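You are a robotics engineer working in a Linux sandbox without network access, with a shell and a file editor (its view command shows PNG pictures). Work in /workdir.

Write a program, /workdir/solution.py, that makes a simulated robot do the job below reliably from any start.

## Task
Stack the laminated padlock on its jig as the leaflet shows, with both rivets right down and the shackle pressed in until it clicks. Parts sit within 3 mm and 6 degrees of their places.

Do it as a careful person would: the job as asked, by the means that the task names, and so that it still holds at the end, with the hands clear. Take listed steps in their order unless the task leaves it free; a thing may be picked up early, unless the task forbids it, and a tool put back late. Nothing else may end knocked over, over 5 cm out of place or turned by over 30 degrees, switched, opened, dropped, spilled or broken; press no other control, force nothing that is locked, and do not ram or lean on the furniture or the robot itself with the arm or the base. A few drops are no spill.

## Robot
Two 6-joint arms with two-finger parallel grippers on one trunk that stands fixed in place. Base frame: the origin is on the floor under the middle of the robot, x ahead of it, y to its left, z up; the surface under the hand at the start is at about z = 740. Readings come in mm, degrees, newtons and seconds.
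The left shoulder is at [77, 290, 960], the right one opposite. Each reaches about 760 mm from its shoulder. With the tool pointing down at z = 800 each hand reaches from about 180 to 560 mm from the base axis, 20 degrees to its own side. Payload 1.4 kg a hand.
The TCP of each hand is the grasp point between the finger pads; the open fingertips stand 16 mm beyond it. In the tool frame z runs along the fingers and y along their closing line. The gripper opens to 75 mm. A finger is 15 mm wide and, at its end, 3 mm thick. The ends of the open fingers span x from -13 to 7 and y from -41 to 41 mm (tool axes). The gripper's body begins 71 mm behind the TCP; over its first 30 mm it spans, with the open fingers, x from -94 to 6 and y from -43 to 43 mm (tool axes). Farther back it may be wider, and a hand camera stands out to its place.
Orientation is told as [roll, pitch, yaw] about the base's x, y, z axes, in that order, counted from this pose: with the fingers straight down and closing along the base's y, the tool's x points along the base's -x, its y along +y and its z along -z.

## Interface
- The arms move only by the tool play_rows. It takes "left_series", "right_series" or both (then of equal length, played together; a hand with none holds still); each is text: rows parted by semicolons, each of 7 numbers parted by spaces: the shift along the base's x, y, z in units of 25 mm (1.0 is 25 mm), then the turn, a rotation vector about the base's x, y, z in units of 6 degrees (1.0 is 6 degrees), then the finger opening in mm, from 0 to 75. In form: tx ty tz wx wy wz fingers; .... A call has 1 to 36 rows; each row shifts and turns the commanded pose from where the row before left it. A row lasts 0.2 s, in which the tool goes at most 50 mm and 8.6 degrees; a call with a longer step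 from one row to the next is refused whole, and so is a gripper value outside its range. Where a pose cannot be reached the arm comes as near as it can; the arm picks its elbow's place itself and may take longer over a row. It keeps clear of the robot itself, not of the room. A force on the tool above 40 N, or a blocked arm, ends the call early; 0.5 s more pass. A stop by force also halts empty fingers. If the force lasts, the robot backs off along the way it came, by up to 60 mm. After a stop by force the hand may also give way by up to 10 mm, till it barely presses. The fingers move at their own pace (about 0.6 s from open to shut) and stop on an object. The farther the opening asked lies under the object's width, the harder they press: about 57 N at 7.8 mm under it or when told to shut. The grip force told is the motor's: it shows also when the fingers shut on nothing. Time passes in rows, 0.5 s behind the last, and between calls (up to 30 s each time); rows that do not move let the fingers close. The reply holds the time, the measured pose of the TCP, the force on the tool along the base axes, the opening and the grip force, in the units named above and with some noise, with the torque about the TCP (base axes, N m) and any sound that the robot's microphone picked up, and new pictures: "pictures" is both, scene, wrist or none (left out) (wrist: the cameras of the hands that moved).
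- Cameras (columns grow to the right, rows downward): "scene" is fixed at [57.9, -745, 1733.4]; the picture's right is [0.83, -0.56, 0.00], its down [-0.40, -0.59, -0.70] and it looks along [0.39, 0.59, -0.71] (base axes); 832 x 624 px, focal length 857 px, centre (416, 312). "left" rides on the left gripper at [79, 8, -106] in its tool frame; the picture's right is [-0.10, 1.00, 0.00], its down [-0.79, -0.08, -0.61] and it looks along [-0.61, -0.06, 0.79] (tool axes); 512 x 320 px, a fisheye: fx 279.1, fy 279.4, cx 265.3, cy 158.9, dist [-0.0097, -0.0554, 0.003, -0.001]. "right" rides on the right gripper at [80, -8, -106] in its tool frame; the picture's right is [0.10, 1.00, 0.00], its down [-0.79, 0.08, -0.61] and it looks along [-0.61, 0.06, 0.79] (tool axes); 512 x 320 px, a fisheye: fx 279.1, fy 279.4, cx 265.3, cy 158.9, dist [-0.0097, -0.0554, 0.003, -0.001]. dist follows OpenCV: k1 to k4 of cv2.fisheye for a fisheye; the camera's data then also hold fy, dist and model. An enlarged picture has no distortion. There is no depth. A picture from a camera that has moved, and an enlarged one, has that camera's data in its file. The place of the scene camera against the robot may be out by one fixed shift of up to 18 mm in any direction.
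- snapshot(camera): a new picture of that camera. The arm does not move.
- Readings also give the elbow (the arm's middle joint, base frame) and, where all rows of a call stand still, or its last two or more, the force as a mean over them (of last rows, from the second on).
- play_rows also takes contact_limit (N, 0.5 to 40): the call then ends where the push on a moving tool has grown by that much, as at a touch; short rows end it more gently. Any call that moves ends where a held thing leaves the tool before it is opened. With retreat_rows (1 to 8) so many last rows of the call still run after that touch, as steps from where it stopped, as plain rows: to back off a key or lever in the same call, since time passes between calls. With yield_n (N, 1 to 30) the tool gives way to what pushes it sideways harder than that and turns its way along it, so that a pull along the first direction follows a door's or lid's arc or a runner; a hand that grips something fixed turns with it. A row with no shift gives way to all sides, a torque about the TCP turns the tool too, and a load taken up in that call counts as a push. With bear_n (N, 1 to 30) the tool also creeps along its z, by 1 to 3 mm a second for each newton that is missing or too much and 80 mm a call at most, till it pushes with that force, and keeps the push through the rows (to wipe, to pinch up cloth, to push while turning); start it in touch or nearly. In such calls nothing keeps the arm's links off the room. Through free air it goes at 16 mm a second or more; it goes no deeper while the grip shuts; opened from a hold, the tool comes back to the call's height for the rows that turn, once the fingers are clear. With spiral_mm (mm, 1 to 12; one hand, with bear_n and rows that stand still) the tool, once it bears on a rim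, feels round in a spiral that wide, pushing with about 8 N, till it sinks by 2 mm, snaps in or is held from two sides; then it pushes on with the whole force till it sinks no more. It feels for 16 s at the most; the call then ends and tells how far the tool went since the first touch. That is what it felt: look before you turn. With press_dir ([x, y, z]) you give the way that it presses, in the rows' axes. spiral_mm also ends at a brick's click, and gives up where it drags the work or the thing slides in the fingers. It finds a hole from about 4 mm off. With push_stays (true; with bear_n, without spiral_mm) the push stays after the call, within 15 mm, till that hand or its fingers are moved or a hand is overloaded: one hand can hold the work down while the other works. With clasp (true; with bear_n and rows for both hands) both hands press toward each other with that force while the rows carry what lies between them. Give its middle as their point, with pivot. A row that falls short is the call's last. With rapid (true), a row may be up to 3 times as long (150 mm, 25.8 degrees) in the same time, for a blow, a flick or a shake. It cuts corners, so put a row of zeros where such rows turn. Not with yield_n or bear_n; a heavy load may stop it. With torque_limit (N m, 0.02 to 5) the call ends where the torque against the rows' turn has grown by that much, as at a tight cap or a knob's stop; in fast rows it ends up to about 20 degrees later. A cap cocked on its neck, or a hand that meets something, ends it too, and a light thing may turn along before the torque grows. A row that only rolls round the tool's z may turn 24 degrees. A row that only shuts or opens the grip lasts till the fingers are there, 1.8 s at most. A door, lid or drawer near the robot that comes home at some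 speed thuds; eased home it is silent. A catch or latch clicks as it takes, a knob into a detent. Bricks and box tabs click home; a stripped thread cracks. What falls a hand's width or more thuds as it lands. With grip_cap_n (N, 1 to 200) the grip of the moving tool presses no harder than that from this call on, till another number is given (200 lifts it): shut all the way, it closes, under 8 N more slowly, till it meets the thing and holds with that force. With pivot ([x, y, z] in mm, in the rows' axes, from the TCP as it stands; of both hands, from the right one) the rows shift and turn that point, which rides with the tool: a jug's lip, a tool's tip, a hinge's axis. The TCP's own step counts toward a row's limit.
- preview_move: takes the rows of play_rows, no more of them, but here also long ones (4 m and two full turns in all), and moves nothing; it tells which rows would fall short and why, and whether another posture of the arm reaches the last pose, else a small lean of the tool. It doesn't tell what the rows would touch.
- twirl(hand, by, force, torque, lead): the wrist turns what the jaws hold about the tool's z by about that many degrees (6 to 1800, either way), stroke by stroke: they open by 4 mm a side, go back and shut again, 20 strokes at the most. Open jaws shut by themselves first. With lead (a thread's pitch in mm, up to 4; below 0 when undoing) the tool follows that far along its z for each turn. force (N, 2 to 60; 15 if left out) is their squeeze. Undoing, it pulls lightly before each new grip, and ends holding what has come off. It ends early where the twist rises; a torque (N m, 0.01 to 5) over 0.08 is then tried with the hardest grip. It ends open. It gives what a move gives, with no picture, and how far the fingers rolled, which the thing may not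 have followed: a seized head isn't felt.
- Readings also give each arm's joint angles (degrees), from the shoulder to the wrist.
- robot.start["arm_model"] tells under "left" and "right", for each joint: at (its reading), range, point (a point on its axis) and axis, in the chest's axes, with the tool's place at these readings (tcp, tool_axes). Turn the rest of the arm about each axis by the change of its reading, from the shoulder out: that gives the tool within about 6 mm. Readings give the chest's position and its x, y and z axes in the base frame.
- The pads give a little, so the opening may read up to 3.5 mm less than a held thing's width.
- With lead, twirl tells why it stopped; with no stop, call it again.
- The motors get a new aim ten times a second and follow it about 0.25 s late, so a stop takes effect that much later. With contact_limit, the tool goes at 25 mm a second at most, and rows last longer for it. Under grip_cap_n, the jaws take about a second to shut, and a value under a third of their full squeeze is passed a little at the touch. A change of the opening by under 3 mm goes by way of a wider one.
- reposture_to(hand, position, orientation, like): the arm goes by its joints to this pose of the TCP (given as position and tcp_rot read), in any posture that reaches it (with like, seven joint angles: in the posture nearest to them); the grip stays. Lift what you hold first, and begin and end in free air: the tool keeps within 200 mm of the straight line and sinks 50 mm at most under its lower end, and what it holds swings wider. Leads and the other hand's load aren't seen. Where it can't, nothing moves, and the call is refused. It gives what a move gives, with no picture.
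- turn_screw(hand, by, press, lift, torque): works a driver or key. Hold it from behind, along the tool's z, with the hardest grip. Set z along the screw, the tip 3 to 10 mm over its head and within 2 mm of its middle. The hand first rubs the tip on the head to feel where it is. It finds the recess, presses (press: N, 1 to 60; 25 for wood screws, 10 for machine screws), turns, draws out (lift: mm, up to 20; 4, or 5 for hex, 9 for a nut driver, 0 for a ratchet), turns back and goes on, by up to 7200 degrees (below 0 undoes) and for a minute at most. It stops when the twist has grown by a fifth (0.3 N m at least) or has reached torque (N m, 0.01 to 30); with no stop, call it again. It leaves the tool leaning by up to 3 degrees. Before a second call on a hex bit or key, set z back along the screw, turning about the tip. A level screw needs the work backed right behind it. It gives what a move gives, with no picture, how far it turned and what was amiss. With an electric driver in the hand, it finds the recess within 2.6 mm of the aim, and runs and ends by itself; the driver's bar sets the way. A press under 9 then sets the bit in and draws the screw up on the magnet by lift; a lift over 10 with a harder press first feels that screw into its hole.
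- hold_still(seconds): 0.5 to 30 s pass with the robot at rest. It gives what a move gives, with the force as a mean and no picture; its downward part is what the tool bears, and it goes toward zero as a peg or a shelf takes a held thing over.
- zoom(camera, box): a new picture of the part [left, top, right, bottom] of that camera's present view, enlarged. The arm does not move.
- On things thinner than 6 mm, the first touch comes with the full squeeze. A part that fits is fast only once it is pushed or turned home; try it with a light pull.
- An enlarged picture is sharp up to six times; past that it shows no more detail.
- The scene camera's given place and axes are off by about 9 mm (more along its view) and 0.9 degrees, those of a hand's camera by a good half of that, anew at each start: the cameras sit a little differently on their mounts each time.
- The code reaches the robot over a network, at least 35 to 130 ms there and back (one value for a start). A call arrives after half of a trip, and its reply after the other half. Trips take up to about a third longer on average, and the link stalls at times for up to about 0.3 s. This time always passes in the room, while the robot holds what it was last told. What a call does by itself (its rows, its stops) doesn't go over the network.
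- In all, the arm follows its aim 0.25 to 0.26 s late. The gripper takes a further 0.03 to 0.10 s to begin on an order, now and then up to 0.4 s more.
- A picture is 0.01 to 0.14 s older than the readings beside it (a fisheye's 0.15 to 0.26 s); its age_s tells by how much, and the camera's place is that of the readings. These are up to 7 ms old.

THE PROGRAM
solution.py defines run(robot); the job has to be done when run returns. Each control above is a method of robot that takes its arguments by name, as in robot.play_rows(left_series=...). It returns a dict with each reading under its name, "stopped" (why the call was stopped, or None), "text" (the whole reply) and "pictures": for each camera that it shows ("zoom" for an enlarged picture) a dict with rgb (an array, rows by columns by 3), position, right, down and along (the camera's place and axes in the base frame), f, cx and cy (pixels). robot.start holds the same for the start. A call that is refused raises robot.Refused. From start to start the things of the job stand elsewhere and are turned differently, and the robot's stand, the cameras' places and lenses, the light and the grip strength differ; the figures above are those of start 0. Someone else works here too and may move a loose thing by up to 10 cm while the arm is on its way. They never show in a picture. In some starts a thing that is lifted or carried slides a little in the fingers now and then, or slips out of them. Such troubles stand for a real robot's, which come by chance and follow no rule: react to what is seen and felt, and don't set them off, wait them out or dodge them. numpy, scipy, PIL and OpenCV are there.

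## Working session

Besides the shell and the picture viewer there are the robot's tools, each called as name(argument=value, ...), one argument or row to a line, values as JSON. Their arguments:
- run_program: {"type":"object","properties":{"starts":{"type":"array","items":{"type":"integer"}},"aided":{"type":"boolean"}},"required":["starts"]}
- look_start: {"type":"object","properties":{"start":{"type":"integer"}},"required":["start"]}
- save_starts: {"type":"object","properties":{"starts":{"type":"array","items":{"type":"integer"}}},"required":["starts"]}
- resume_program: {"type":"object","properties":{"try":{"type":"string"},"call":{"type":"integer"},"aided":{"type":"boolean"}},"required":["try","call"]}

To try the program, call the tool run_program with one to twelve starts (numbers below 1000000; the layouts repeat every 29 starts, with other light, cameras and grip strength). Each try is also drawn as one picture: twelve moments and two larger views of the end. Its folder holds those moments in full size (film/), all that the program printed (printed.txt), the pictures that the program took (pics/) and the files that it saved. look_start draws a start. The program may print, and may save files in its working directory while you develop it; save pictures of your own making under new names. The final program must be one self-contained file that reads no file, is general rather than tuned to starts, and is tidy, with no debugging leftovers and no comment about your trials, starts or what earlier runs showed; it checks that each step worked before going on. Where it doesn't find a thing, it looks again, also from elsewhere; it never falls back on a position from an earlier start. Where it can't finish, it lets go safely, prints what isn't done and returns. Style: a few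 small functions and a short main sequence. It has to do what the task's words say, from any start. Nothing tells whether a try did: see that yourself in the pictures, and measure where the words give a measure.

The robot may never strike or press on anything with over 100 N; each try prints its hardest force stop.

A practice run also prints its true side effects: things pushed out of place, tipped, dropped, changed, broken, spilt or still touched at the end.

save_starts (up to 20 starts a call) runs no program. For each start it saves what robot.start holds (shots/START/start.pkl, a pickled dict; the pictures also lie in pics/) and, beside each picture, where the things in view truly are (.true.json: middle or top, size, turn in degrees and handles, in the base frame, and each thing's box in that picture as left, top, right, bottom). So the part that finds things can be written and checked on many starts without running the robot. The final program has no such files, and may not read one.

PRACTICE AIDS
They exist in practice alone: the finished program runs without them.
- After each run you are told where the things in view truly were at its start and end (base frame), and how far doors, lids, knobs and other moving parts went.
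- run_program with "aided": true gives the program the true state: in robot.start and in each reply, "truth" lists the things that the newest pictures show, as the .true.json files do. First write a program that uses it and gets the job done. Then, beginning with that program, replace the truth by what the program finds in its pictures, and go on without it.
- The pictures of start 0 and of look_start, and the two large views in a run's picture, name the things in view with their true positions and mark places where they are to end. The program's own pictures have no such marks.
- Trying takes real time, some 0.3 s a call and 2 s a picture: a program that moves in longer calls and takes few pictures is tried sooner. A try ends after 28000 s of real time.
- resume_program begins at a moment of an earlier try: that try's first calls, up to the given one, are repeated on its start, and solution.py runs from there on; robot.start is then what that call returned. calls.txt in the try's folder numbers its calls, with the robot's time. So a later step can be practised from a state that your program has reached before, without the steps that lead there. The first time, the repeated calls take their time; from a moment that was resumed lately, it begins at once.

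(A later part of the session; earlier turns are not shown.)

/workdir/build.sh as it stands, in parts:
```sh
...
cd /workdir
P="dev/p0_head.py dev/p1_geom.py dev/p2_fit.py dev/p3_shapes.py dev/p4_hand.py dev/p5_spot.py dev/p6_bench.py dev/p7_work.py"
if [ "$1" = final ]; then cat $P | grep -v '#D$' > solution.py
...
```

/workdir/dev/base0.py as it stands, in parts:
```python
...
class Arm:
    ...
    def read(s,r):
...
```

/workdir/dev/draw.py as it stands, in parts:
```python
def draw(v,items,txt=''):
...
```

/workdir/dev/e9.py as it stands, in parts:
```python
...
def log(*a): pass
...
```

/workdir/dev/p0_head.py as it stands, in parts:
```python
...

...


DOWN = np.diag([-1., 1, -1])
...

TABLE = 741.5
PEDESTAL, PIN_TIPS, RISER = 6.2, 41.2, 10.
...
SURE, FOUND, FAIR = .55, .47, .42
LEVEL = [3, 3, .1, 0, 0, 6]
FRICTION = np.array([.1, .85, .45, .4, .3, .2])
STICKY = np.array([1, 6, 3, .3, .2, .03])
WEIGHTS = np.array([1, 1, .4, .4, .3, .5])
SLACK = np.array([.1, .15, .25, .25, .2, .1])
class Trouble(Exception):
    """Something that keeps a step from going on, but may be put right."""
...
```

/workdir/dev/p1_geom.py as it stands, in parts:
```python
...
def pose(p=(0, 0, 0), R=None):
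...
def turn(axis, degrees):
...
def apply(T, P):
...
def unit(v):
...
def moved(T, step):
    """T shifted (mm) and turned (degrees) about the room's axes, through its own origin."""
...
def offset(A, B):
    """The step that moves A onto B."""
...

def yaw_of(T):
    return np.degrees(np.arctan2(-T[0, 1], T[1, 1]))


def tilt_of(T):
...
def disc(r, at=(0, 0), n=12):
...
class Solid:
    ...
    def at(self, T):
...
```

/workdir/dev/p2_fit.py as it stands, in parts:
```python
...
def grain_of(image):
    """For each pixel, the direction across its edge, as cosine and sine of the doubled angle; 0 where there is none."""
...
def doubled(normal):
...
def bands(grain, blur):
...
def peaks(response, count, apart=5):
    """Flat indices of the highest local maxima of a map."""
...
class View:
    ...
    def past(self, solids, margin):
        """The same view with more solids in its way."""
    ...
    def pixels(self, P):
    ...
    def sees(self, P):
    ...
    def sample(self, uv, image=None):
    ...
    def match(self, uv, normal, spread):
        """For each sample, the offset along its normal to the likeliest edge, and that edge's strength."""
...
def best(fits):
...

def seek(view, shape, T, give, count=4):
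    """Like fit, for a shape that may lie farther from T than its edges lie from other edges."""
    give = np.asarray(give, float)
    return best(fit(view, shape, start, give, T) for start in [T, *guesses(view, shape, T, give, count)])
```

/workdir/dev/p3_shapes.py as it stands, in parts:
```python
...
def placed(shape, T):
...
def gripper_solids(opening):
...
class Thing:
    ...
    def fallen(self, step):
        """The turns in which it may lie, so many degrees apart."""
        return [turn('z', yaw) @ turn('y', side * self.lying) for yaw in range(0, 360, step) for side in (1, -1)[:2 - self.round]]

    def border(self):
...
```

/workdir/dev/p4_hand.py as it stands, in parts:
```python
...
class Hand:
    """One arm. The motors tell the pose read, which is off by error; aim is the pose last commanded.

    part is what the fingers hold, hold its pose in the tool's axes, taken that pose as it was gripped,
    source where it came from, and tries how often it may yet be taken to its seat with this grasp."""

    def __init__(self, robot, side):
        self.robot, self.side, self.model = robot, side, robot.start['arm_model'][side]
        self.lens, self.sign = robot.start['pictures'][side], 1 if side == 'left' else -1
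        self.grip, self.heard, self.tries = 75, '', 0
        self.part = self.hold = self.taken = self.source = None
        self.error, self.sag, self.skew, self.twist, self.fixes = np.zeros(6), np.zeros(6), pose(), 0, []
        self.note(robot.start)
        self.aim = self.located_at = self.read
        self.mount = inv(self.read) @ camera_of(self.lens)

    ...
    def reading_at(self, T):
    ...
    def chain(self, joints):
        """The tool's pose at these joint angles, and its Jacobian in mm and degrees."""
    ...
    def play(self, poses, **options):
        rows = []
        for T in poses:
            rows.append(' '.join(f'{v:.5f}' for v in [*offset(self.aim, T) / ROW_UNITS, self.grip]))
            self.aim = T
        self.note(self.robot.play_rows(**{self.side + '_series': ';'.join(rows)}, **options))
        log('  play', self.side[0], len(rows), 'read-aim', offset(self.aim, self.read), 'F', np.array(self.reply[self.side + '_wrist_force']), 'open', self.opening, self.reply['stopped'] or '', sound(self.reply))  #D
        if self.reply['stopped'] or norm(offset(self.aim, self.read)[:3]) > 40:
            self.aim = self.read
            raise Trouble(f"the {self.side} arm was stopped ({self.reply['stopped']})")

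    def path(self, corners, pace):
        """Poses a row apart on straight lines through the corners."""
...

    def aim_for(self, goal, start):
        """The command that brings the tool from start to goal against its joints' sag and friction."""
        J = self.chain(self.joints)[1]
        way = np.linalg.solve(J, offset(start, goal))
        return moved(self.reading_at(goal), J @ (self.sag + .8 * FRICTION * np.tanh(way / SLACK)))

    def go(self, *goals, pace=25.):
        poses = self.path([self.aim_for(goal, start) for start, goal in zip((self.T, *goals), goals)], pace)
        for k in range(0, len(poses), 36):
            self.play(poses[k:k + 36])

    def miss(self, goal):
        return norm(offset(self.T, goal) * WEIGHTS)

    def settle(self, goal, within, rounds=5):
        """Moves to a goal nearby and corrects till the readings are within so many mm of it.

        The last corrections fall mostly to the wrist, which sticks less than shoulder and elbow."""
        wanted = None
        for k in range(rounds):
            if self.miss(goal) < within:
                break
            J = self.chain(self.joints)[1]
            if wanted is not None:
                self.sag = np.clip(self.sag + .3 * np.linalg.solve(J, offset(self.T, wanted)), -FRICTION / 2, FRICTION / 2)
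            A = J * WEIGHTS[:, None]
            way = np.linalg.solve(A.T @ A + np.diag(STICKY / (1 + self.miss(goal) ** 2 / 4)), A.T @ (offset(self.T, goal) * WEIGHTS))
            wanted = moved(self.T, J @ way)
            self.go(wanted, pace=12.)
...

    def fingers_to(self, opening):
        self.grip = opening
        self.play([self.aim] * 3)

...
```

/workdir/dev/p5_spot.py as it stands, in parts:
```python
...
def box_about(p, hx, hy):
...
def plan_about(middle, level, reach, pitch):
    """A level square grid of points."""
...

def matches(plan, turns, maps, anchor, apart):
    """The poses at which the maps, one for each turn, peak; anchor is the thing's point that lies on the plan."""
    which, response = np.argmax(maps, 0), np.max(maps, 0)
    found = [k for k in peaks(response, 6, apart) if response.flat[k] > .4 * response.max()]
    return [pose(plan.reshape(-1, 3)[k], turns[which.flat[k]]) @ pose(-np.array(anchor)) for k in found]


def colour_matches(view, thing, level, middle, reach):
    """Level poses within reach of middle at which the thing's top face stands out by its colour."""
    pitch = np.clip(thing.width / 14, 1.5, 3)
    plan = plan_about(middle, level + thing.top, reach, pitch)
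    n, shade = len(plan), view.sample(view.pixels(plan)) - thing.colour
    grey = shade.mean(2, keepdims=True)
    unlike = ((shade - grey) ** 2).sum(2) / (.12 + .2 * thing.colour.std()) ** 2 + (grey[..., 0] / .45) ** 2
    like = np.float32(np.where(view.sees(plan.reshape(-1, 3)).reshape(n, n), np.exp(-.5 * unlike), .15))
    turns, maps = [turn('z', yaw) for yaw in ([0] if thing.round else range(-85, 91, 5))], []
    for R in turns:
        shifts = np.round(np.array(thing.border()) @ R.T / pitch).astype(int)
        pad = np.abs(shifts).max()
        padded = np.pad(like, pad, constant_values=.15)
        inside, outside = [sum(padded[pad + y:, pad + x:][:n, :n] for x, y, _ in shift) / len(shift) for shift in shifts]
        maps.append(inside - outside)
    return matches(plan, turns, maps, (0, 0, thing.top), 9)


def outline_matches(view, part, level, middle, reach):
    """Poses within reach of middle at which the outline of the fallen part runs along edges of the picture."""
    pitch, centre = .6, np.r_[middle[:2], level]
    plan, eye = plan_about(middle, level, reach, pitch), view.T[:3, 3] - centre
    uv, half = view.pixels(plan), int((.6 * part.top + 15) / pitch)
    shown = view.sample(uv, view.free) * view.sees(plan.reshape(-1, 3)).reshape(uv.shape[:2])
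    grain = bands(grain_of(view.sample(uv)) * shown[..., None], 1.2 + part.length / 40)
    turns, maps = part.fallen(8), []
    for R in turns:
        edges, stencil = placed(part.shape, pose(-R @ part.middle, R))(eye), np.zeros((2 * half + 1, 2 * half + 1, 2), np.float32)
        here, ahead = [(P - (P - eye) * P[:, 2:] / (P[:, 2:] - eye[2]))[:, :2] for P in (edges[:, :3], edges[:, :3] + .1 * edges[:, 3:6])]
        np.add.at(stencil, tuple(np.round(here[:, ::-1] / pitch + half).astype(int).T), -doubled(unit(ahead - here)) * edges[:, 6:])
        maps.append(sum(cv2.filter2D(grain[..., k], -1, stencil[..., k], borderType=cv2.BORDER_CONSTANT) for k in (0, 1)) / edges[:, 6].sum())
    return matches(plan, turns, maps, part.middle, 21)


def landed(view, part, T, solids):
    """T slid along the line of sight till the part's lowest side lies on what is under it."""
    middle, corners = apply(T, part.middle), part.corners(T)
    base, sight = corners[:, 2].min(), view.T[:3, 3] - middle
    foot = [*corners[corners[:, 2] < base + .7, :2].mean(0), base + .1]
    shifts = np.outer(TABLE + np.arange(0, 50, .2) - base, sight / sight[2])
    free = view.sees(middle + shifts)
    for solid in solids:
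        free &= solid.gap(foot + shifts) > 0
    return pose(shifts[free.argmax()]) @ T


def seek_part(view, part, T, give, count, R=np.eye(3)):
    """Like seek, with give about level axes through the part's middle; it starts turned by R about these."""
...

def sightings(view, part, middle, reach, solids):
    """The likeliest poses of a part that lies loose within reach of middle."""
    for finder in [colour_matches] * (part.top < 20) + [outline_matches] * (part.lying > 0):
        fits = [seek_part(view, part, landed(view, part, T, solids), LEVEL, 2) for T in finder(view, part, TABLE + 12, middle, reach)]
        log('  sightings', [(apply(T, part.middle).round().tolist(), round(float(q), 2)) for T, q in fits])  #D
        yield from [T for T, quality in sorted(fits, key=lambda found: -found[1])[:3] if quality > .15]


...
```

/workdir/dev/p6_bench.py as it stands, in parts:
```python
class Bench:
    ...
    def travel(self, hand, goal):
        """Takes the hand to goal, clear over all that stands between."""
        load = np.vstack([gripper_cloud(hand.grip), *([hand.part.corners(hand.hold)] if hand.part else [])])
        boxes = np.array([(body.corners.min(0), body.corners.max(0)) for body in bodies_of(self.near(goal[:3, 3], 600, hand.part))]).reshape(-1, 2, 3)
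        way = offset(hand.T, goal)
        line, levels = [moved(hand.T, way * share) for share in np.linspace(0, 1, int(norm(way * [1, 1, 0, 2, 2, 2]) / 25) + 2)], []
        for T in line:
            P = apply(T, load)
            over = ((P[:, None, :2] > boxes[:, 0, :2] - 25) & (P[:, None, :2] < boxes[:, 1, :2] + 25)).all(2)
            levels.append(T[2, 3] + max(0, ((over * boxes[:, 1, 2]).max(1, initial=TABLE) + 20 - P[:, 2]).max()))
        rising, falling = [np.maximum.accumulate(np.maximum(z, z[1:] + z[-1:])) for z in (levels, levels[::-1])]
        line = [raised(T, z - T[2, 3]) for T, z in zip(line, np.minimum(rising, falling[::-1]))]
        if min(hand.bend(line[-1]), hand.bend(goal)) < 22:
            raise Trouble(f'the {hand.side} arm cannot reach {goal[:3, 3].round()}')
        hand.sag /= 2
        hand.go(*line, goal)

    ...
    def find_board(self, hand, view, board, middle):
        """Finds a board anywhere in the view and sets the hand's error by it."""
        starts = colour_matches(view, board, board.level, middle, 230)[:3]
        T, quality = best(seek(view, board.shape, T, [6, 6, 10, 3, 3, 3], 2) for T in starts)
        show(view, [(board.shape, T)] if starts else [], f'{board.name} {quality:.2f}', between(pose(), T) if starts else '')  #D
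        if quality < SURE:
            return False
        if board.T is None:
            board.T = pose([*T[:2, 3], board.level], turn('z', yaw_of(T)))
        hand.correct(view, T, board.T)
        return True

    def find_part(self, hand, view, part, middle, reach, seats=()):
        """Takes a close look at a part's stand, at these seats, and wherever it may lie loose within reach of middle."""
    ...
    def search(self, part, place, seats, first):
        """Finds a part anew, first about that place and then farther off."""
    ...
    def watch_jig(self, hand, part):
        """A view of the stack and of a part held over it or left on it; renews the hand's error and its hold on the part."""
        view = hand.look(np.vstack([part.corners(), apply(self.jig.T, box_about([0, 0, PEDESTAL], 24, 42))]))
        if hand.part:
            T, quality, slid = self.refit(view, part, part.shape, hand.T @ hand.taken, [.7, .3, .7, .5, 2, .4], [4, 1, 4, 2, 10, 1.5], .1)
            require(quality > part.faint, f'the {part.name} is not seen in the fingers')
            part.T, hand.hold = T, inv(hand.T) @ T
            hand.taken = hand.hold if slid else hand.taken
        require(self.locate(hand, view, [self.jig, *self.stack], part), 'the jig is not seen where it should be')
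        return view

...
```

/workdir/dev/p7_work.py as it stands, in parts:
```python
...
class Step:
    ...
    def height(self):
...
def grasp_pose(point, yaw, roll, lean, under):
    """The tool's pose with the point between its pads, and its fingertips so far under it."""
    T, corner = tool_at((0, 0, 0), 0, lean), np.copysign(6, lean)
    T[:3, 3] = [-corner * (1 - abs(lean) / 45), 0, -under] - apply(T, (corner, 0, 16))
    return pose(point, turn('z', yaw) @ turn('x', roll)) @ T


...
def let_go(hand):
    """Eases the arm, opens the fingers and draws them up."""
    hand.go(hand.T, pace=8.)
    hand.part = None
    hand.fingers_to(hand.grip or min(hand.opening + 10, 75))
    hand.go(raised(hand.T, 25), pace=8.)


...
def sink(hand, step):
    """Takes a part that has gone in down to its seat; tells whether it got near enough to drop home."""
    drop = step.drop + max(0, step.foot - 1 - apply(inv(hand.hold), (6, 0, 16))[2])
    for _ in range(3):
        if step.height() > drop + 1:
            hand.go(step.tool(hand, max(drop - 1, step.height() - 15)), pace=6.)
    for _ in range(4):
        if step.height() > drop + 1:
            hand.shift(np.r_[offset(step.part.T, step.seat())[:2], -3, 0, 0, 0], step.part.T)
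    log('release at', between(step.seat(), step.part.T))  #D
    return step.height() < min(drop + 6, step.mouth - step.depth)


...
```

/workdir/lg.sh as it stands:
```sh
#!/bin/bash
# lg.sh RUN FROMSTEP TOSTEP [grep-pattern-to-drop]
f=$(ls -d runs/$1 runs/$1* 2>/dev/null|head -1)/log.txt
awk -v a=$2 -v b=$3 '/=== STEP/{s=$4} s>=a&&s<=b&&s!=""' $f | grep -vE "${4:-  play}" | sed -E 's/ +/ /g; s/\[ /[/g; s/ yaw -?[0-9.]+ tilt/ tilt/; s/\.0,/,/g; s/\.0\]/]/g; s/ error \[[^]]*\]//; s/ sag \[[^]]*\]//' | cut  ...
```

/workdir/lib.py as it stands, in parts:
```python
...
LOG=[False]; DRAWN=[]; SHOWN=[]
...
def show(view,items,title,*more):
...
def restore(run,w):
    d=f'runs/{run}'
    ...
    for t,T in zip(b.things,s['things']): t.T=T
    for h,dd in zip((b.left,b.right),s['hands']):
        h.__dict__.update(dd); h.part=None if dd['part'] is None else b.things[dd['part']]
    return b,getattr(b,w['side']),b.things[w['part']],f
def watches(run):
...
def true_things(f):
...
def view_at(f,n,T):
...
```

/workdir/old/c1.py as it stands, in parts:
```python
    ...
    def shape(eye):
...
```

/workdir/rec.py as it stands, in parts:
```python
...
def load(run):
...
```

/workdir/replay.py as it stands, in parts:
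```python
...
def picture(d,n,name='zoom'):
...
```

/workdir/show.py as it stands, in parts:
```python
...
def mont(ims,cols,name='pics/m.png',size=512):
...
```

```bash
cd /workdir && ./lg.sh 022_start13 6 6 '  play| settle| locate|overlook|refit|PIC' | sed -E 's/ lag.*//' | awk '/feed 0/{n++} n<=2 || n==8' | cut -c1-80 | head -70
```

```text
[274] === STEP 6 cpu 55 t 300.9 164.9
[274] plan locking bar right direct cost 0.2 own lean 20 tool [20.00 0.00 -6.95]
[298] gripped 21.7 [-0.09 1.28 -0.17 0.46 1.65 -0.14]
[303] feed 0 gap 9.1 [2.91 -0.19 -14.09 0.39 -0.38 -0.06]
[304] feed 1 gap 8.4 [2.41 0.73 -13.37 0.49 -0.39 -0.03]
[306] feed 2 gap 7.1 [-0.70 -2.26 -12.13 0.06 0.26 -0.14]
[307] feed 3 gap 5.4 [0.01 -1.27 -10.38 0.06 0.16 -0.13]
[309] feed 4 gap 3.5 [-0.23 -0.88 -8.48 0.12 0.12 -0.05]
[310] feed 5 gap 1.1 [0.86 -0.10 -6.13 0.20 0.01 -0.11]
[312] feed 6 gap -0.9 [-0.68 -0.22 -4.05 0.28 2.29 -0.08]
[313] feed 7 gap -1.3 [-0.81 -0.07 -3.71 0.28 2.29 -0.08]
[315] feed 8 gap -1.3 [-0.86 -0.24 -3.74 0.22 2.49 -0.08]
[316] feed 9 gap -1.2 [-1.17 -0.02 -3.82 0.15 2.80 -0.02]
[318] feed 10 gap -1.3 [-0.87 -0.21 -3.73 0.09 2.84 -0.03]
[319] feed 11 gap -1.0 [-1.02 -0.19 -3.97 0.09 2.84 -0.03]
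[321] feed 12 gap -1.3 [-0.92 -0.23 -3.72 -0.03 3.01 -0.05]
[325] feed 0 gap 7.7 [3.22 0.88 -12.65 0.48 -1.00 -0.02]
[326] feed 1 gap 8.0 [1.73 0.79 -12.99 0.22 -0.58 -0.02]
[328] feed 2 gap 6.8 [-0.13 -0.80 -11.83 -0.12 0.10 -0.07]
[329] feed 3 gap 4.1 [-0.50 -0.51 -9.05 -0.19 0.41 -0.01]
[331] feed 4 gap 2.8 [-0.44 -0.93 -7.80 -0.25 0.37 -0.05]
[332] feed 5 gap 3.7 [0.68 -0.03 -8.67 0.01 0.15 -0.05]
[334] feed 6 gap 3.8 [0.20 -0.25 -8.80 -0.06 0.17 -0.07]
[335] feed 7 gap 3.9 [-0.41 -0.63 -8.93 -0.14 0.28 -0.00]
[337] feed 8 gap 4.4 [-1.58 -0.92 -9.39 -0.17 0.56 -0.06]
[338] feed 9 gap 4.5 [-1.63 -0.43 -9.50 -0.17 0.56 -0.06]
[340] feed 10 gap 4.4 [-1.35 -0.81 -9.35 -0.16 0.46 -0.03]
[341] feed 11 gap 3.6 [-1.24 0.20 -8.55 -0.16 0.36 0.18]
[343] feed 12 gap 2.2 [-0.16 0.05 -7.19 0.41 3.93 0.16]
[344] feed 13 gap -0.4 [0.46 -0.02 -4.56 0.20 2.34 0.07]
[346] feed 14 gap -1.2 [0.50 -0.41 -3.83 0.15 -0.01 0.13]
[347] feed 15 gap -1.3 [0.41 -0.26 -3.69 0.15 -0.01 0.13]
[349] feed 16 gap -1.2 [-0.22 -0.52 -3.78 0.05 0.15 0.13]
[350] feed 17 gap -1.2 [-0.21 0.18 -3.83 -0.05 0.05 0.11]
[352] feed 18 gap -1.3 [-0.61 -0.54 -3.73 -0.26 0.05 -0.30]
[353] feed 19 gap -1.0 [-0.94 -0.09 -4.03 -0.26 0.05 -0.20]
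[355] feed 20 gap -1.3 [-0.96 -0.53 -3.67 -0.42 0.23 -0.27]
[503] feed 0 gap 5.9 [4.75 2.85 -10.85 0.70 -1.09 0.09]
[504] feed 1 gap 6.4 [3.41 1.51 -11.41 0.53 -0.78 0.02]
[506] feed 2 gap 9.3 [-0.45 -1.29 -14.27 0.13 0.09 0.03]
[507] feed 3 gap 9.2 [-2.49 -1.71 -14.24 -0.03 0.51 0.06]
[509] feed 4 gap 3.5 [0.02 -1.01 -8.48 0.03 0.21 0.01]
[510] feed 5 gap 3.5 [-1.17 -1.14 -8.54 -0.05 0.42 0.07]
[512] feed 6 gap 3.6 [-0.73 -1.73 -8.60 -0.11 0.36 -0.32]
[513] feed 7 gap 3.6 [-0.73 -1.04 -8.62 -0.11 0.36 -0.22]
[515] feed 8 gap 0.2 [2.08 0.16 -5.16 0.30 1.57 -0.31]
[516] feed 9 gap 0.3 [1.66 0.63 -5.28 0.32 1.58 0.09]
[518] feed 10 gap 4.2 [-1.78 -1.32 -9.16 -0.24 0.54 -0.03]
[519] feed 11 gap 1.2 [0.75 -0.72 -6.24 -0.07 0.23 -0.06]
[521] feed 12 gap 1.3 [-0.26 -0.35 -6.34 -0.16 0.31 0.03]
[522] feed 13 gap 2.0 [-0.17 0.69 -7.02 -0.36 0.03 0.07]
[524] feed 14 gap 3.5 [-2.55 -0.55 -8.49 -0.28 0.20 0.12]
[525] feed 15 gap 3.9 [-2.44 -1.02 -8.88 -0.37 0.31 -0.01]
[527] feed 16 gap 0.2 [-0.12 1.16 -5.23 0.24 1.45 0.19]
[528] feed 17 gap -0.2 [-0.15 0.73 -4.84 0.14 1.46 0.06]
[530] feed 18 gap -1.8 [-0.68 0.92 -3.17 0.22 1.55 0.14]
[531] feed 19 gap -1.9 [-0.61 0.83 -3.08 0.22 1.55 0.14]
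[533] feed 20 gap -4.3 [-1.80 -0.26 -0.69 0.15 1.88 0.16]
[533] release at [3.18 0.49 0.69 -0.02 -1.89 -0.16]
[538] seated True [0.27 -0.66 0.53 0.06 -0.13 0.06]
```

```bash
cd /workdir && cat > fe.py <<'E'
# ends of the feeds of runs: step, last gap, miss at first touch, miss at end
import re,sys,glob,numpy as np
for d in sorted(glob.glob(f'runs/{sys.argv[1]}*')):
    feeds=[];k=None
    for l in open(d+'/log.txt'):
        m=re.search(r'=== STEP (\d+)',l)
        if m: k=int(m[1])
        m=re.search(r' feed (\d+) gap (\S+) \[(.*?)\]',l)
        if m:
            if m[1]=='0': feeds.append([k,[],False])
            feeds[-1][1].append([float(m[2]),*map(float,m[3].split())])
        if 'release at' in l: feeds[-1][2]=True
    for k,f,ok in feeds:
        f=np.array(f); i=np.argmax(f[:,0]<.6)
        if (len(sys.argv)<3 and not ok) or (len(sys.argv)>2 and str(k) in sys.argv[2].split(',')):
            print(d[5:].replace('_start',':'),'step',k,'ok' if ok else 'NO','n',len(f),'touch g%.1f (%.1f %.1f | %.1f %.1f %.1f)'%tuple(f[i,[0,1,2,4,5,6]]),'end g%.1f (%.1f %.1f | %.1f)'%tuple(f[-1,[0,1,2,5]]))
E
python fe.py 022
```

```text
022:13 step 6 NO n 13 touch g-0.9 (-0.7 -0.2 | 0.3 2.3 -0.1) end g-1.3 (-0.9 -0.2 | 3.0)
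022:13 step 6 NO n 21 touch g-0.4 (0.5 -0.0 | 0.2 2.3 0.1) end g-1.3 (-1.0 -0.5 | 0.2)
022:13 step 6 NO n 14 touch g0.3 (0.7 0.1 | 0.2 1.9 -0.1) end g-1.0 (-1.7 -1.2 | 3.4)
022:13 step 6 NO n 19 touch g-0.8 (0.1 -0.3 | 0.1 2.5 -0.2) end g-1.1 (0.1 -0.7 | 0.5)
022:13 step 6 NO n 18 touch g-0.9 (2.2 -0.0 | 0.1 1.5 -0.2) end g-1.1 (-2.5 -1.4 | 2.9)
022:13 step 6 NO n 19 touch g-0.1 (1.9 1.4 | 0.3 0.9 -0.1) end g-1.3 (-1.4 -0.9 | 2.2)
022:13 step 6 NO n 23 touch g-1.1 (-0.6 -0.8 | -0.2 0.2 -0.0) end g-1.4 (-1.1 -0.8 | 1.5)
022:13 step 7 NO n 12 touch g0.3 (0.1 -0.7 | 0.2 -0.1 0.1) end g0.3 (-3.9 2.1 | 2.5)
022:13 step 7 NO n 15 touch g-0.1 (0.6 -1.7 | -0.1 -0.3 0.1) end g-0.5 (-5.1 2.5 | 2.5)
022:13 step 7 NO n 16 touch g-0.7 (-0.2 -2.1 | -0.2 -0.3 0.1) end g0.1 (-2.2 1.2 | 1.5)
022:13 step 7 NO n 19 touch g0.5 (-2.1 1.7 | 0.3 0.2 -0.3) end g-0.5 (-3.4 2.1 | 2.4)
022:2 step 4 NO n 12 touch g0.2 (-1.4 1.8 | 0.1 -0.1 -0.1) end g-0.4 (-5.0 4.7 | 2.4)
022:2 step 8 NO n 14 touch g0.5 (0.5 -0.3 | 0.2 0.1 -0.1) end g-0.7 (-1.8 -1.6 | 2.2)
022:25 step 5 NO n 12 touch g0.0 (-0.8 1.8 | 0.3 0.3 0.2) end g0.6 (-4.0 2.0 | 2.5)
022:25 step 6 NO n 13 touch g-0.1 (0.9 1.0 | -0.0 -0.3 -0.2) end g-1.4 (-3.1 -1.2 | 3.3)
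022:25 step 6 NO n 22 touch g0.5 (1.1 -2.5 | 0.2 -1.0 -0.5) end g0.6 (-0.7 -1.7 | -0.9)
022:25 step 6 NO n 19 touch g-0.5 (-0.9 0.1 | 0.4 1.5 -0.1) end g-2.1 (-0.6 -1.0 | 1.7)
022:25 step 6 NO n 18 touch g0.5 (1.0 0.1 | 0.1 1.5 -0.1) end g-2.1 (-0.4 -0.6 | 2.2)
022:25 step 6 NO n 18 touch g0.5 (0.4 -2.4 | 0.4 -0.6 -0.2) end g0.1 (-1.1 -3.0 | -0.5)
022:25 step 10 NO n 11 touch g0.3 (-2.0 -0.6 | 0.0 0.0 -0.1) end g-0.0 (-2.2 -0.9 | 1.6)
022:26 step 7 NO n 11 touch g0.2 (1.6 -1.4 | -0.5 -0.5 -0.2) end g-0.8 (-4.1 2.0 | 2.6)
022:27 step 3 NO n 11 touch g-1.1 (1.2 0.4 | -0.0 -0.4 0.0) end g-0.5 (-2.9 3.4 | 1.7)
022:27 step 6 NO n 13 touch g0.3 (0.9 -0.1 | 0.3 1.9 -0.3) end g-0.1 (-0.9 -1.1 | 0.9)
022:28 step 4 NO n 14 touch g-0.0 (-2.4 1.8 | 0.5 0.2 0.0) end g1.0 (-3.6 3.4 | 3.2)
022:28 step 6 NO n 14 touch g0.4 (0.2 -2.6 | -0.3 -0.3 -0.4) end g0.2 (-0.9 -2.4 | 0.9)
022:28 step 7 NO n 12 touch g-0.8 (-2.0 1.6 | 0.6 0.2 0.2) end g0.5 (-4.9 3.2 | 2.5)
022:4 step 5 NO n 11 touch g-0.2 (2.3 1.4 | -0.1 -0.5 0.1) end g-0.7 (-1.9 3.0 | 1.4)
022:5 step 3 NO n 12 touch g-0.0 (0.4 -0.4 | -0.2 -0.2 0.0) end g-1.5 (-1.5 2.2 | 2.0)
022:5 step 7 NO n 13 touch g-1.5 (-1.7 1.4 | 0.5 0.7 0.0) end g-0.8 (-2.9 1.8 | 2.7)
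022:5 step 7 NO n 13 touch g-0.4 (-0.7 0.1 | 0.3 0.2 0.1) end g-0.7 (-4.1 1.0 | 2.6)
022:5 step 7 NO n 13 touch g-0.3 (-1.0 -0.5 | -0.0 0.0 0.0) end g-0.4 (-4.4 1.3 | 2.7)
022:5 step 7 NO n 11 touch g-0.4 (-0.8 -2.0 | -0.3 -0.2 -0.1) end g-0.6 (-4.6 1.1 | 1.6)
022:7 step 3 NO n 12 touch g-0.8 (-1.0 2.2 | 0.4 0.2 -0.0) end g0.4 (-1.0 2.0 | 1.8)
```

```bash
cd /workdir && python - <<'E'
import pickle,numpy as np,re,glob,collections
R,_=pickle.load(open(f'runs/023_start3/record.pkl','rb'))
print([(i,[v for k,v in R[i][2].items() if 'reach' in k]) for i in (384,390,400)])
C=collections.Counter()
for d in glob.glob('runs/02[0-3]*'):
    R,_=pickle.load(open(d+'/record.pkl','rb'))
    for i,(n,k,r) in enumerate(R):
        for key in r:
            if not re.match('(left|right)_(pos|tcp|wri|mom|ope|gri|joi|elb|mean)|chest|text|truth|stopped|t$|.*allow',key): C[key,re.sub(r'[\d.]+','#',str(r[key]))[:110]]+=1
        if any('reach' in key for key in r) and '023' not in d: print(d,i,[v for k,v in r.items() if 'reach' in k])
for k,v in C.most_common(20): print(v,k)
E
grep -E '^\[(38[4-9]|39[0-2])\]   play' runs/023_start3/log.txt | cut -c1-110
```

```text
[(384, []), (390, []), (400, [])]
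runs/020_start25 464 ["row 1 (row 1: the arm can't take that pose from this posture; short by 3.0 mm and 1.0 degrees)"]
runs/020_start19 39 ["row 1 (row 1: the arm can't take that pose from this posture; short by 18.0 mm and 3.0 degrees)"]
83 ('2.86 times; it has an f, cx and cy of its own', '')
75 ('2.94 times; it has an f, cx and cy of its own', '')
73 ('2.96 times; it has an f, cx and cy of its own', '')
72 ('3.02 times; it has an f, cx and cy of its own', '')
70 ('3.03 times; it has an f, cx and cy of its own', '')
69 ('2.98 times; it has an f, cx and cy of its own', '')
68 ('3.05 times; it has an f, cx and cy of its own', '')
65 ('2.97 times; it has an f, cx and cy of its own', '')
65 ('3.00 times; it has an f, cx and cy of its own', '')
64 ('3.06 times; it has an f, cx and cy of its own', '')
63 ('3.04 times; it has an f, cx and cy of its own', '')
61 ('3.01 times; it has an f, cx and cy of its own', '')
60 ('2.84 times; it has an f, cx and cy of its own', '')
60 ('2.90 times; it has an f, cx and cy of its own', '')
60 ('2.83 times; it has an f, cx and cy of its own', '')
56 ('3.08 times; it has an f, cx and cy of its own', '')
56 ('3.12 times; it has an f, cx and cy of its own', '')
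56 ('2.91 times; it has an f, cx and cy of its own', '')
56 ('2.75 times; it has an f, cx and cy of its own', '')
55 ('3.10 times; it has an f, cx and cy of its own', '')
[384]   play l 2 read-aim [ 3.17 -2.04 12.64 -0.51 -1.45  0.50] F [-0.20 -0.50  1.00] open 73.3  
[385]   play l 2 read-aim [ 2.14 -1.30 11.15 -0.48 -1.11  0.69] F [ 0.90 -0.10 -0.60] open 73.3  
[386]   play l 2 read-aim [ 1.46 -0.80 10.64 -0.25 -0.85  0.73] F [-0.10  0.10  0.50] open 73.3  
[387]   play l 2 read-aim [ 1.64 -0.90 10.74 -0.33 -0.87  0.68] F [ 1.00  0.70 -0.80] open 73.3  
[389]   play l 3 read-aim [ 4.71 -2.43 13.84 -0.90 -1.72  0.65] F [-0.90  0.10  1.40] open 73.3  
[390]   play l 2 read-aim [ 1.77 -0.71 11.58 -0.34 -1.13  0.58] F [-1.70  0.30  0.40] open 73.3  
[391]   play l 2 read-aim [ 1.91 -0.87 11.75 -0.41 -1.19  0.56] F [-1.30  0.70 -0.20] open 73.3  
[392]   play l 2 read-aim [ 1.95 -0.83 11.71 -0.40 -1.18  0.56] F [-0.50 -0.10  0.10] open 73.3  
```

```bash
cd /workdir && python - <<'E'
p='dev/p4_hand.py'; s=open(p).read()
s=s.replace('''        self.error, self.sag, self.skew,''','''        self.error, self.drift, self.skew,''')
s=s.replace('''    """One arm. The motors tell the pose read, which is off by error; aim is the pose last commanded.
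''','''    """One arm. The motors tell the pose read, which is off by error; aim is the pose last commanded, which they miss by drift.
''')
s=s.replace('''        if self.reply['stopped'] or norm(offset(self.aim, self.read)[:3]) > 40:
            self.aim = self.read
            raise Trouble(f"the {self.side} arm was stopped ({self.reply['stopped']})")
''','''        if self.reply['stopped'] or 'out of reach' in self.reply['text']:
            self.aim, self.drift = self.read, np.zeros(6)
            raise Trouble(self.reply['stopped'] or f'the {self.side} arm fell short')
''')
i,j=s.index('    def aim_for('),s.index('    def fingers_to(')
s=s[:i]+'''    def aim_for(self, goal, start):
        """The command that brings the tool from start to goal against its joints' friction."""
        J = self.chain(self.joints)[1]
        return moved(self.reading_at(goal), self.drift + J @ (FRICTION * np.tanh(np.linalg.solve(J, offset(start, goal)) / SLACK)))

    def go(self, *goals, pace=25., free=True):
        """Moves through the goals; what it misses the last by in free air is made up for from then on."""
        poses = self.path([self.aim_for(goal, start) for start, goal in zip((self.T, *goals), goals)], pace)
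        for k in range(0, len(poses), 36):
            self.play(poses[k:k + 36])
        self.drift = np.clip(self.drift + .3 * free * offset(self.T, goals[-1]), -DRIFT, DRIFT)

    def miss(self, goal):
        return norm(offset(self.T, goal) * WEIGHTS)

    def settle(self, goal, within):
        """Moves to a goal nearby and corrects till the readings are within so many mm of it.

        The last corrections fall mostly to the wrist, which sticks less than shoulder and elbow."""
        for k in range(5):
            if self.miss(goal) < within:
                break
            J, miss = self.chain(self.joints)[1], offset(self.T, goal)
            A, sticky = J * WEIGHTS[:, None], STICKY / (1 + self.miss(goal) ** 2 / 4) * (norm(miss[3:]) < 2.5)
            self.go(moved(self.T, J @ np.linalg.solve(A.T @ A + np.diag(sticky), A.T @ (miss * WEIGHTS))), pace=12.)
        log(' settle', k, offset(goal, self.T), 'drift', self.drift)  #D

'''+s[j:]
open(p,'w').write(s)

p='dev/p0_head.py'; s=open(p).read()
s=s.replace("FRICTION = np.array([.1, .85, .45, .4, .3, .2])","FRICTION = np.array([.06, .5, .26, .24, .18, .12])\nDRIFT = np.array([10, 10, 12, 2, 2, 2])")
s=s.replace("LEVEL = [3, 3, .1, 0, 0, 6]","LEVEL, ANY_WAY = [3, 3, .1, 0, 0, 6], [4, 4, 4, 10, 10, 10]")
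open(p,'w').write(s)

p='dev/p1_geom.py'; s=open(p).read()
s=s.replace('''def yaw_of(T):''','''def sweep(A, B):
    """Poses of the tool on a straight line from A to B; it turns through yaw 0, as the wrist must."""
    a, b = [np.r_[T[:3, 3], Rot.from_matrix(T[:3, :3] @ DOWN).as_euler('yxz', degrees=True)] for T in (A, B)]
    return [pose(c[:3], turn('yxz', c[3:]) @ DOWN) for c in np.linspace(a, b, int(norm((b - a) * [1, 1, 0, 2, 2, 2]) / 25) + 2)]


def yaw_of(T):''')
open(p,'w').write(s)

p='dev/p3_shapes.py'; s=open(p).read()
s=s.replace('''        """The turns in which it may lie, so many degrees apart."""
        return [turn('z', yaw) @ turn('y', side * self.lying) for yaw in range(0, 360, step) for side in (1, -1)[:2 - self.round]]
''','''        """The turns in which it may lie, about so many degrees apart; a flat thing may lean any way."""
        if self.lying:
            return list(turn('yz', list(itertools.product((self.lying, -self.lying)[:2 - self.round], range(0, 360, step)))))
        return list(turn('yxz', list(itertools.product(range(-72, 96, 3 * step), range(-48, 49, 2 * step), range(0, 180, step)))))

    def shown(self, R, eye):
        """The turn R, or for a flat thing its other side up if that faces eye; None if it is seen edge-on."""
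        face = 1 if self.lying else R[:, 2] @ unit(eye)
        return R if face > .28 else R @ DOWN if face < -.28 else None
''')
open(p,'w').write(s)

p='dev/p5_spot.py'; s=open(p).read()
i,j=s.index('def matches('),s.index('def colour_matches(')
s=s[:i]+'''def matches(plan, turns, maps, anchor, apart):
    """The peaks of the maps, one for each turn, and the poses there; anchor is the thing's point that lies on the plan."""
    which, response = np.argmax(maps, 0), np.max(maps, 0)
    found = [k for k in peaks(response, 6, apart) if response.flat[k] > .4 * response.max()]
    return [(pose(plan.reshape(-1, 3)[k], turns[which.flat[k]]) @ pose(-np.array(anchor)), response.flat[k]) for k in found]


'''+s[j:]
i,j=s.index('def outline_matches('),s.index('def landed(')
s=s[:i]+'''def outline_matches(view, part, level, middle, reach):
    """Poses within reach of middle at which the outline of the fallen part runs along edges of the picture."""
    pitch, eye = .5 + part.length / 64, view.T[:3, 3] - [*middle[:2], level]
    plan = plan_about(middle, level, reach + .5 * max(part.top, part.length), pitch)
    uv = view.pixels(plan)
    seen = view.sample(uv, view.free) * view.sees(plan.reshape(-1, 3)).reshape(uv.shape[:2])
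    grain = bands(grain_of(view.sample(uv)) * seen[..., None], 1.3)
    turns, maps = [R for R in (part.shown(R, eye) for R in part.fallen(8)) if R is not None], []
    for R in turns:
        edges = placed(part.shape, pose(-R @ part.middle, R))(eye)
        here, ahead = [(P - (P - eye) * P[:, 2:] / (P[:, 2:] - eye[2]))[:, :2] for P in (edges[:, :3], edges[:, :3] + .1 * edges[:, 3:6])]
        cells = np.round(here[:, ::-1] / pitch).astype(int)
        half = np.abs(cells).max(0)
        stencil = np.zeros((*(2 * half + 1), 2), np.float32)
        np.add.at(stencil, tuple((cells + half).T), -doubled(unit(ahead - here)) * edges[:, 6:])
        maps.append(sum(cv2.filter2D(grain[..., k], -1, stencil[..., k], borderType=cv2.BORDER_CONSTANT) for k in (0, 1)) / edges[:, 6].sum())
    return matches(plan, turns, maps, part.middle, 13)


'''+s[j:]
i=s.index('def sightings(')
s=s[:i]+'''def seek_loose(view, part, T, give, count, R=np.eye(3)):
    """Like seek_part; a flat part seen edge-on does not count, since any straight line would pass for it."""
    T, quality = seek_part(view, part, T, give, count, R)
    return T, quality * (part.shown(T[:3, :3], view.T[:3, 3] - T[:3, 3]) is not None)


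def sightings(view, part, middle, reach, solids):
    """The likeliest poses of a part that lies loose within reach of middle: first upright, then fallen."""
    def likeliest(found, give):
        fits = [seek_loose(view, part, landed(view, part, T, solids), give, 2) for T, _ in leading(found, 10)]
        log('  sightings', [(apply(T, part.middle).round().tolist(), round(float(q), 2)) for T, q in fits])  #D
        return [T for T, quality in leading(fits, 3) if quality > .15]

    if part.top < 20:
        yield from likeliest(colour_matches(view, part, TABLE + 12, middle, reach), LEVEL)
    tiles = plan_about(middle + reach / 3, 0, reach, reach / 1.499).reshape(-1, 3)
    found = [match for tile in tiles for match in outline_matches(view, part, TABLE + 15, tile, reach / 3)]
    yield from likeliest(found, LEVEL if part.lying else ANY_WAY)


def scrutinise(view, part, T, solids):
    """The pose of a loose part near T; a squat one may stand or lie any way. It counts as tilted only if that fits clearly better."""
    turns = [R @ T[:3, :3].T for R in [np.eye(3), *part.fallen(20)]] if part.squat else [np.eye(3)]
    plain = best(seek_loose(view, part, T, LEVEL, 2, R) for R in turns)
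    free = best(seek_loose(view, part, plain[0], ANY_WAY, 2, turn('xy', tilt)) for tilt in [(0, 0), *disc(22, n=6)])
    borne = seek_loose(view, part, landed(view, part, free[0], solids), [1, 1, .1, 2, 2, 2], 0)
    log('  scrutinise', part.name, '%.2f' % plain[1], apply(plain[0], part.middle), 'borne %.2f' % borne[1], apply(borne[0], part.middle), '%.0f' % tilt_of(borne[0]), 'free %.2f' % free[1], apply(free[0], part.middle), '%.0f' % tilt_of(free[0]))  #D
    return best([plain, (borne[0], borne[1] - .04), (free[0], free[1] - .1 if free[0][2, 3] > borne[0][2, 3] else 0)])
'''
open(p,'w').write(s)

p='dev/p2_fit.py'; s=open(p).read()
s=s.replace('''def seek(view''','''def leading(fits, count):
    return sorted(fits, key=lambda found: -found[1])[:count]


def seek(view''')
open(p,'w').write(s)

p='dev/p6_bench.py'; s=open(p).read()
s=s.replace('''        way = offset(hand.T, goal)
        line, levels = [moved(hand.T, way * share) for share in np.linspace(0, 1, int(norm(way * [1, 1, 0, 2, 2, 2]) / 25) + 2)], []
''','''        line, levels = sweep(hand.T, goal), []
''').replace("        hand.sag /= 2\n","")
s=s.replace("for T in starts)\n        show(view, [(board","for T, _ in starts)\n        show(view, [(board")
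s=s.replace("apply(self.jig.T, box_about([0, 0, PEDESTAL], 24, 42))]))","apply(self.jig.T, box_about([0, 0, PEDESTAL], *((24, 42) if hand.part else (44, 56))))]))")
open(p,'w').write(s)

p='dev/p7_work.py'; s=open(p).read()
s=s.replace("[-corner * (1 - abs(lean) / 45), 0, -under]","[-corner * np.interp(abs(lean), [0, 20, 45], [1, .35, 0]), 0, -under]")
s=s.replace("    hand.go(hand.T, pace=8.)\n","    hand.go(hand.T, pace=8., free=False)\n").replace("step.height() - 15)), pace=6.)","step.height() - 15)), pace=6., free=False)")
open(p,'w').write(s)
E
cat > t15.py <<'E'
# wide search pictures: candidates for dropped parts
from lib import *
def finds(run):
    return [w for w in watches(run) if w['name']=='find' and w['n']>30 and w['state']['things'][w['part']] is not None]
def case(run,w):
    b,h,p,f=restore(run,w); v=view_at(f,w['wide'],w['viewT']).past([s.at(h.T) for s in gripper_solids(75)],1.)
    h.look=lambda pts:v; SHOWN.clear(); t=time.time(); f.n=w['n']; tr=[x for x in true_things(f) if x['name']==p.name]
    ok=b.find_part(h,v,p,w['middle'],150,w['seats'])
    print(run,w['pic'],p.name,ok,'%.0fs'%(time.time()-t),[s[2][-4:] for s in SHOWN],apply(p.T,p.middle).round(),'tilt %.0f'%tilt_of(p.T)); del h.look
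    return draw(v,[it for s in SHOWN for it in s[1]])
if __name__=='__main__':
    LOG[0]=len(sys.argv)>1; ims=[]
    for run,pics in (('022_start1',[76]),('023_start6',[47,49]),('023_start8',[205,207]),('023_start10',[122,124])):
        for w in finds(run):
            if w['pic'] in pics: ims.append(case(run,w))
    mont(ims,4,size=500)
E
sed -i 's/h.__dict__.update(dd); h.part/h.__dict__.update(dd); h.__dict__.setdefault("drift",np.zeros(6)); h.part/' lib.py; OMP_NUM_THREADS=1 python t15.py
```

```text
022_start1 76 core plate True 31s ['0.46', '0.42', '0.35', '0.62', '0.24', '0.24'] [557. -11. 757.] tilt 23
023_start6 47 core plate False 26s ['0.31', '0.33', '0.29', '0.23'] [497.  15. 830.] tilt 1
023_start6 49 core plate False 25s ['0.28', '0.23', '0.21', '0.21'] [497.  15. 830.] tilt 1
023_start8 205 shackle plate False 26s ['0.21', '0.25', '0.22', '0.19'] [514.   8. 827.] tilt 1
023_start8 207 shackle plate False 27s ['0.19', '0.23', '0.31', '0.29', '0.23'] [514.   8. 827.] tilt 1
023_start10 122 core plate True 27s ['0.49', '0.24', '0.24', '0.21'] [557.  52. 755.] tilt 40
023_start10 124 core plate False 23s ['0.25', '0.34', '0.30', '0.29'] [576.  65. 822.] tilt 1
```

```bash
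cd /workdir && ls && cat build.sh && wc -l dev/*.py
```

```text
__pycache__
build.sh
cal3.py
cal4.py
calib.py
dev
er.py
ev.py
ev2.py
fe.py
fs.py
gp.py
jd.py
jd2.py
jd3.py
jd4.py
kin.py
lg.sh
lib.py
mv.py
old
pics
plot.py
rec.py
replay.py
runs
sc1.py
shots
show.py
sl.py
sl2.py
solution.py
st.py
start0
t1.py
t10.py
t11.py
t12.py
t13.py
t14.py
t15.py
t2.py
t3.py
t4.py
t5.py
t6.py
t7.py
t8.py
t9.py
v.py
v2.py
#!/bin/bash
# build.sh [STOP] [RESUME]  -> development build;  build.sh final -> clean build
cd /workdir
P="dev/p0_head.py dev/p1_geom.py dev/p2_fit.py dev/p3_shapes.py dev/p4_hand.py dev/p5_spot.py dev/p6_bench.py dev/p7_work.py"
if [ "$1" = final ]; then cat $P | grep -v '#D$' > solution.py
else (cat $P dev/draw.py; echo "STOP, RESUME, DROPS = ${1:-99}, '${2:-}', [${DROPS:-}]"; cat dev/dbg.py) > solution.py; fi
python -m py_compile solution.py && wc -l solution.py
   45 dev/base0.py
   83 dev/dbg.py
   11 dev/draw.py
   22 dev/e1.py
   20 dev/e2.py
   14 dev/e3.py
   30 dev/e4.py
   13 dev/e5.py
   27 dev/e6.py
   45 dev/e7.py
   17 dev/e8.py
   46 dev/e9.py
   30 dev/jbase.py
   42 dev/p0_head.py
  150 dev/p1_geom.py
  172 dev/p2_fit.py
  215 dev/p3_shapes.py
  165 dev/p4_hand.py
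  110 dev/p5_spot.py
  171 dev/p6_bench.py
  279 dev/p7_work.py
 1707 total
```

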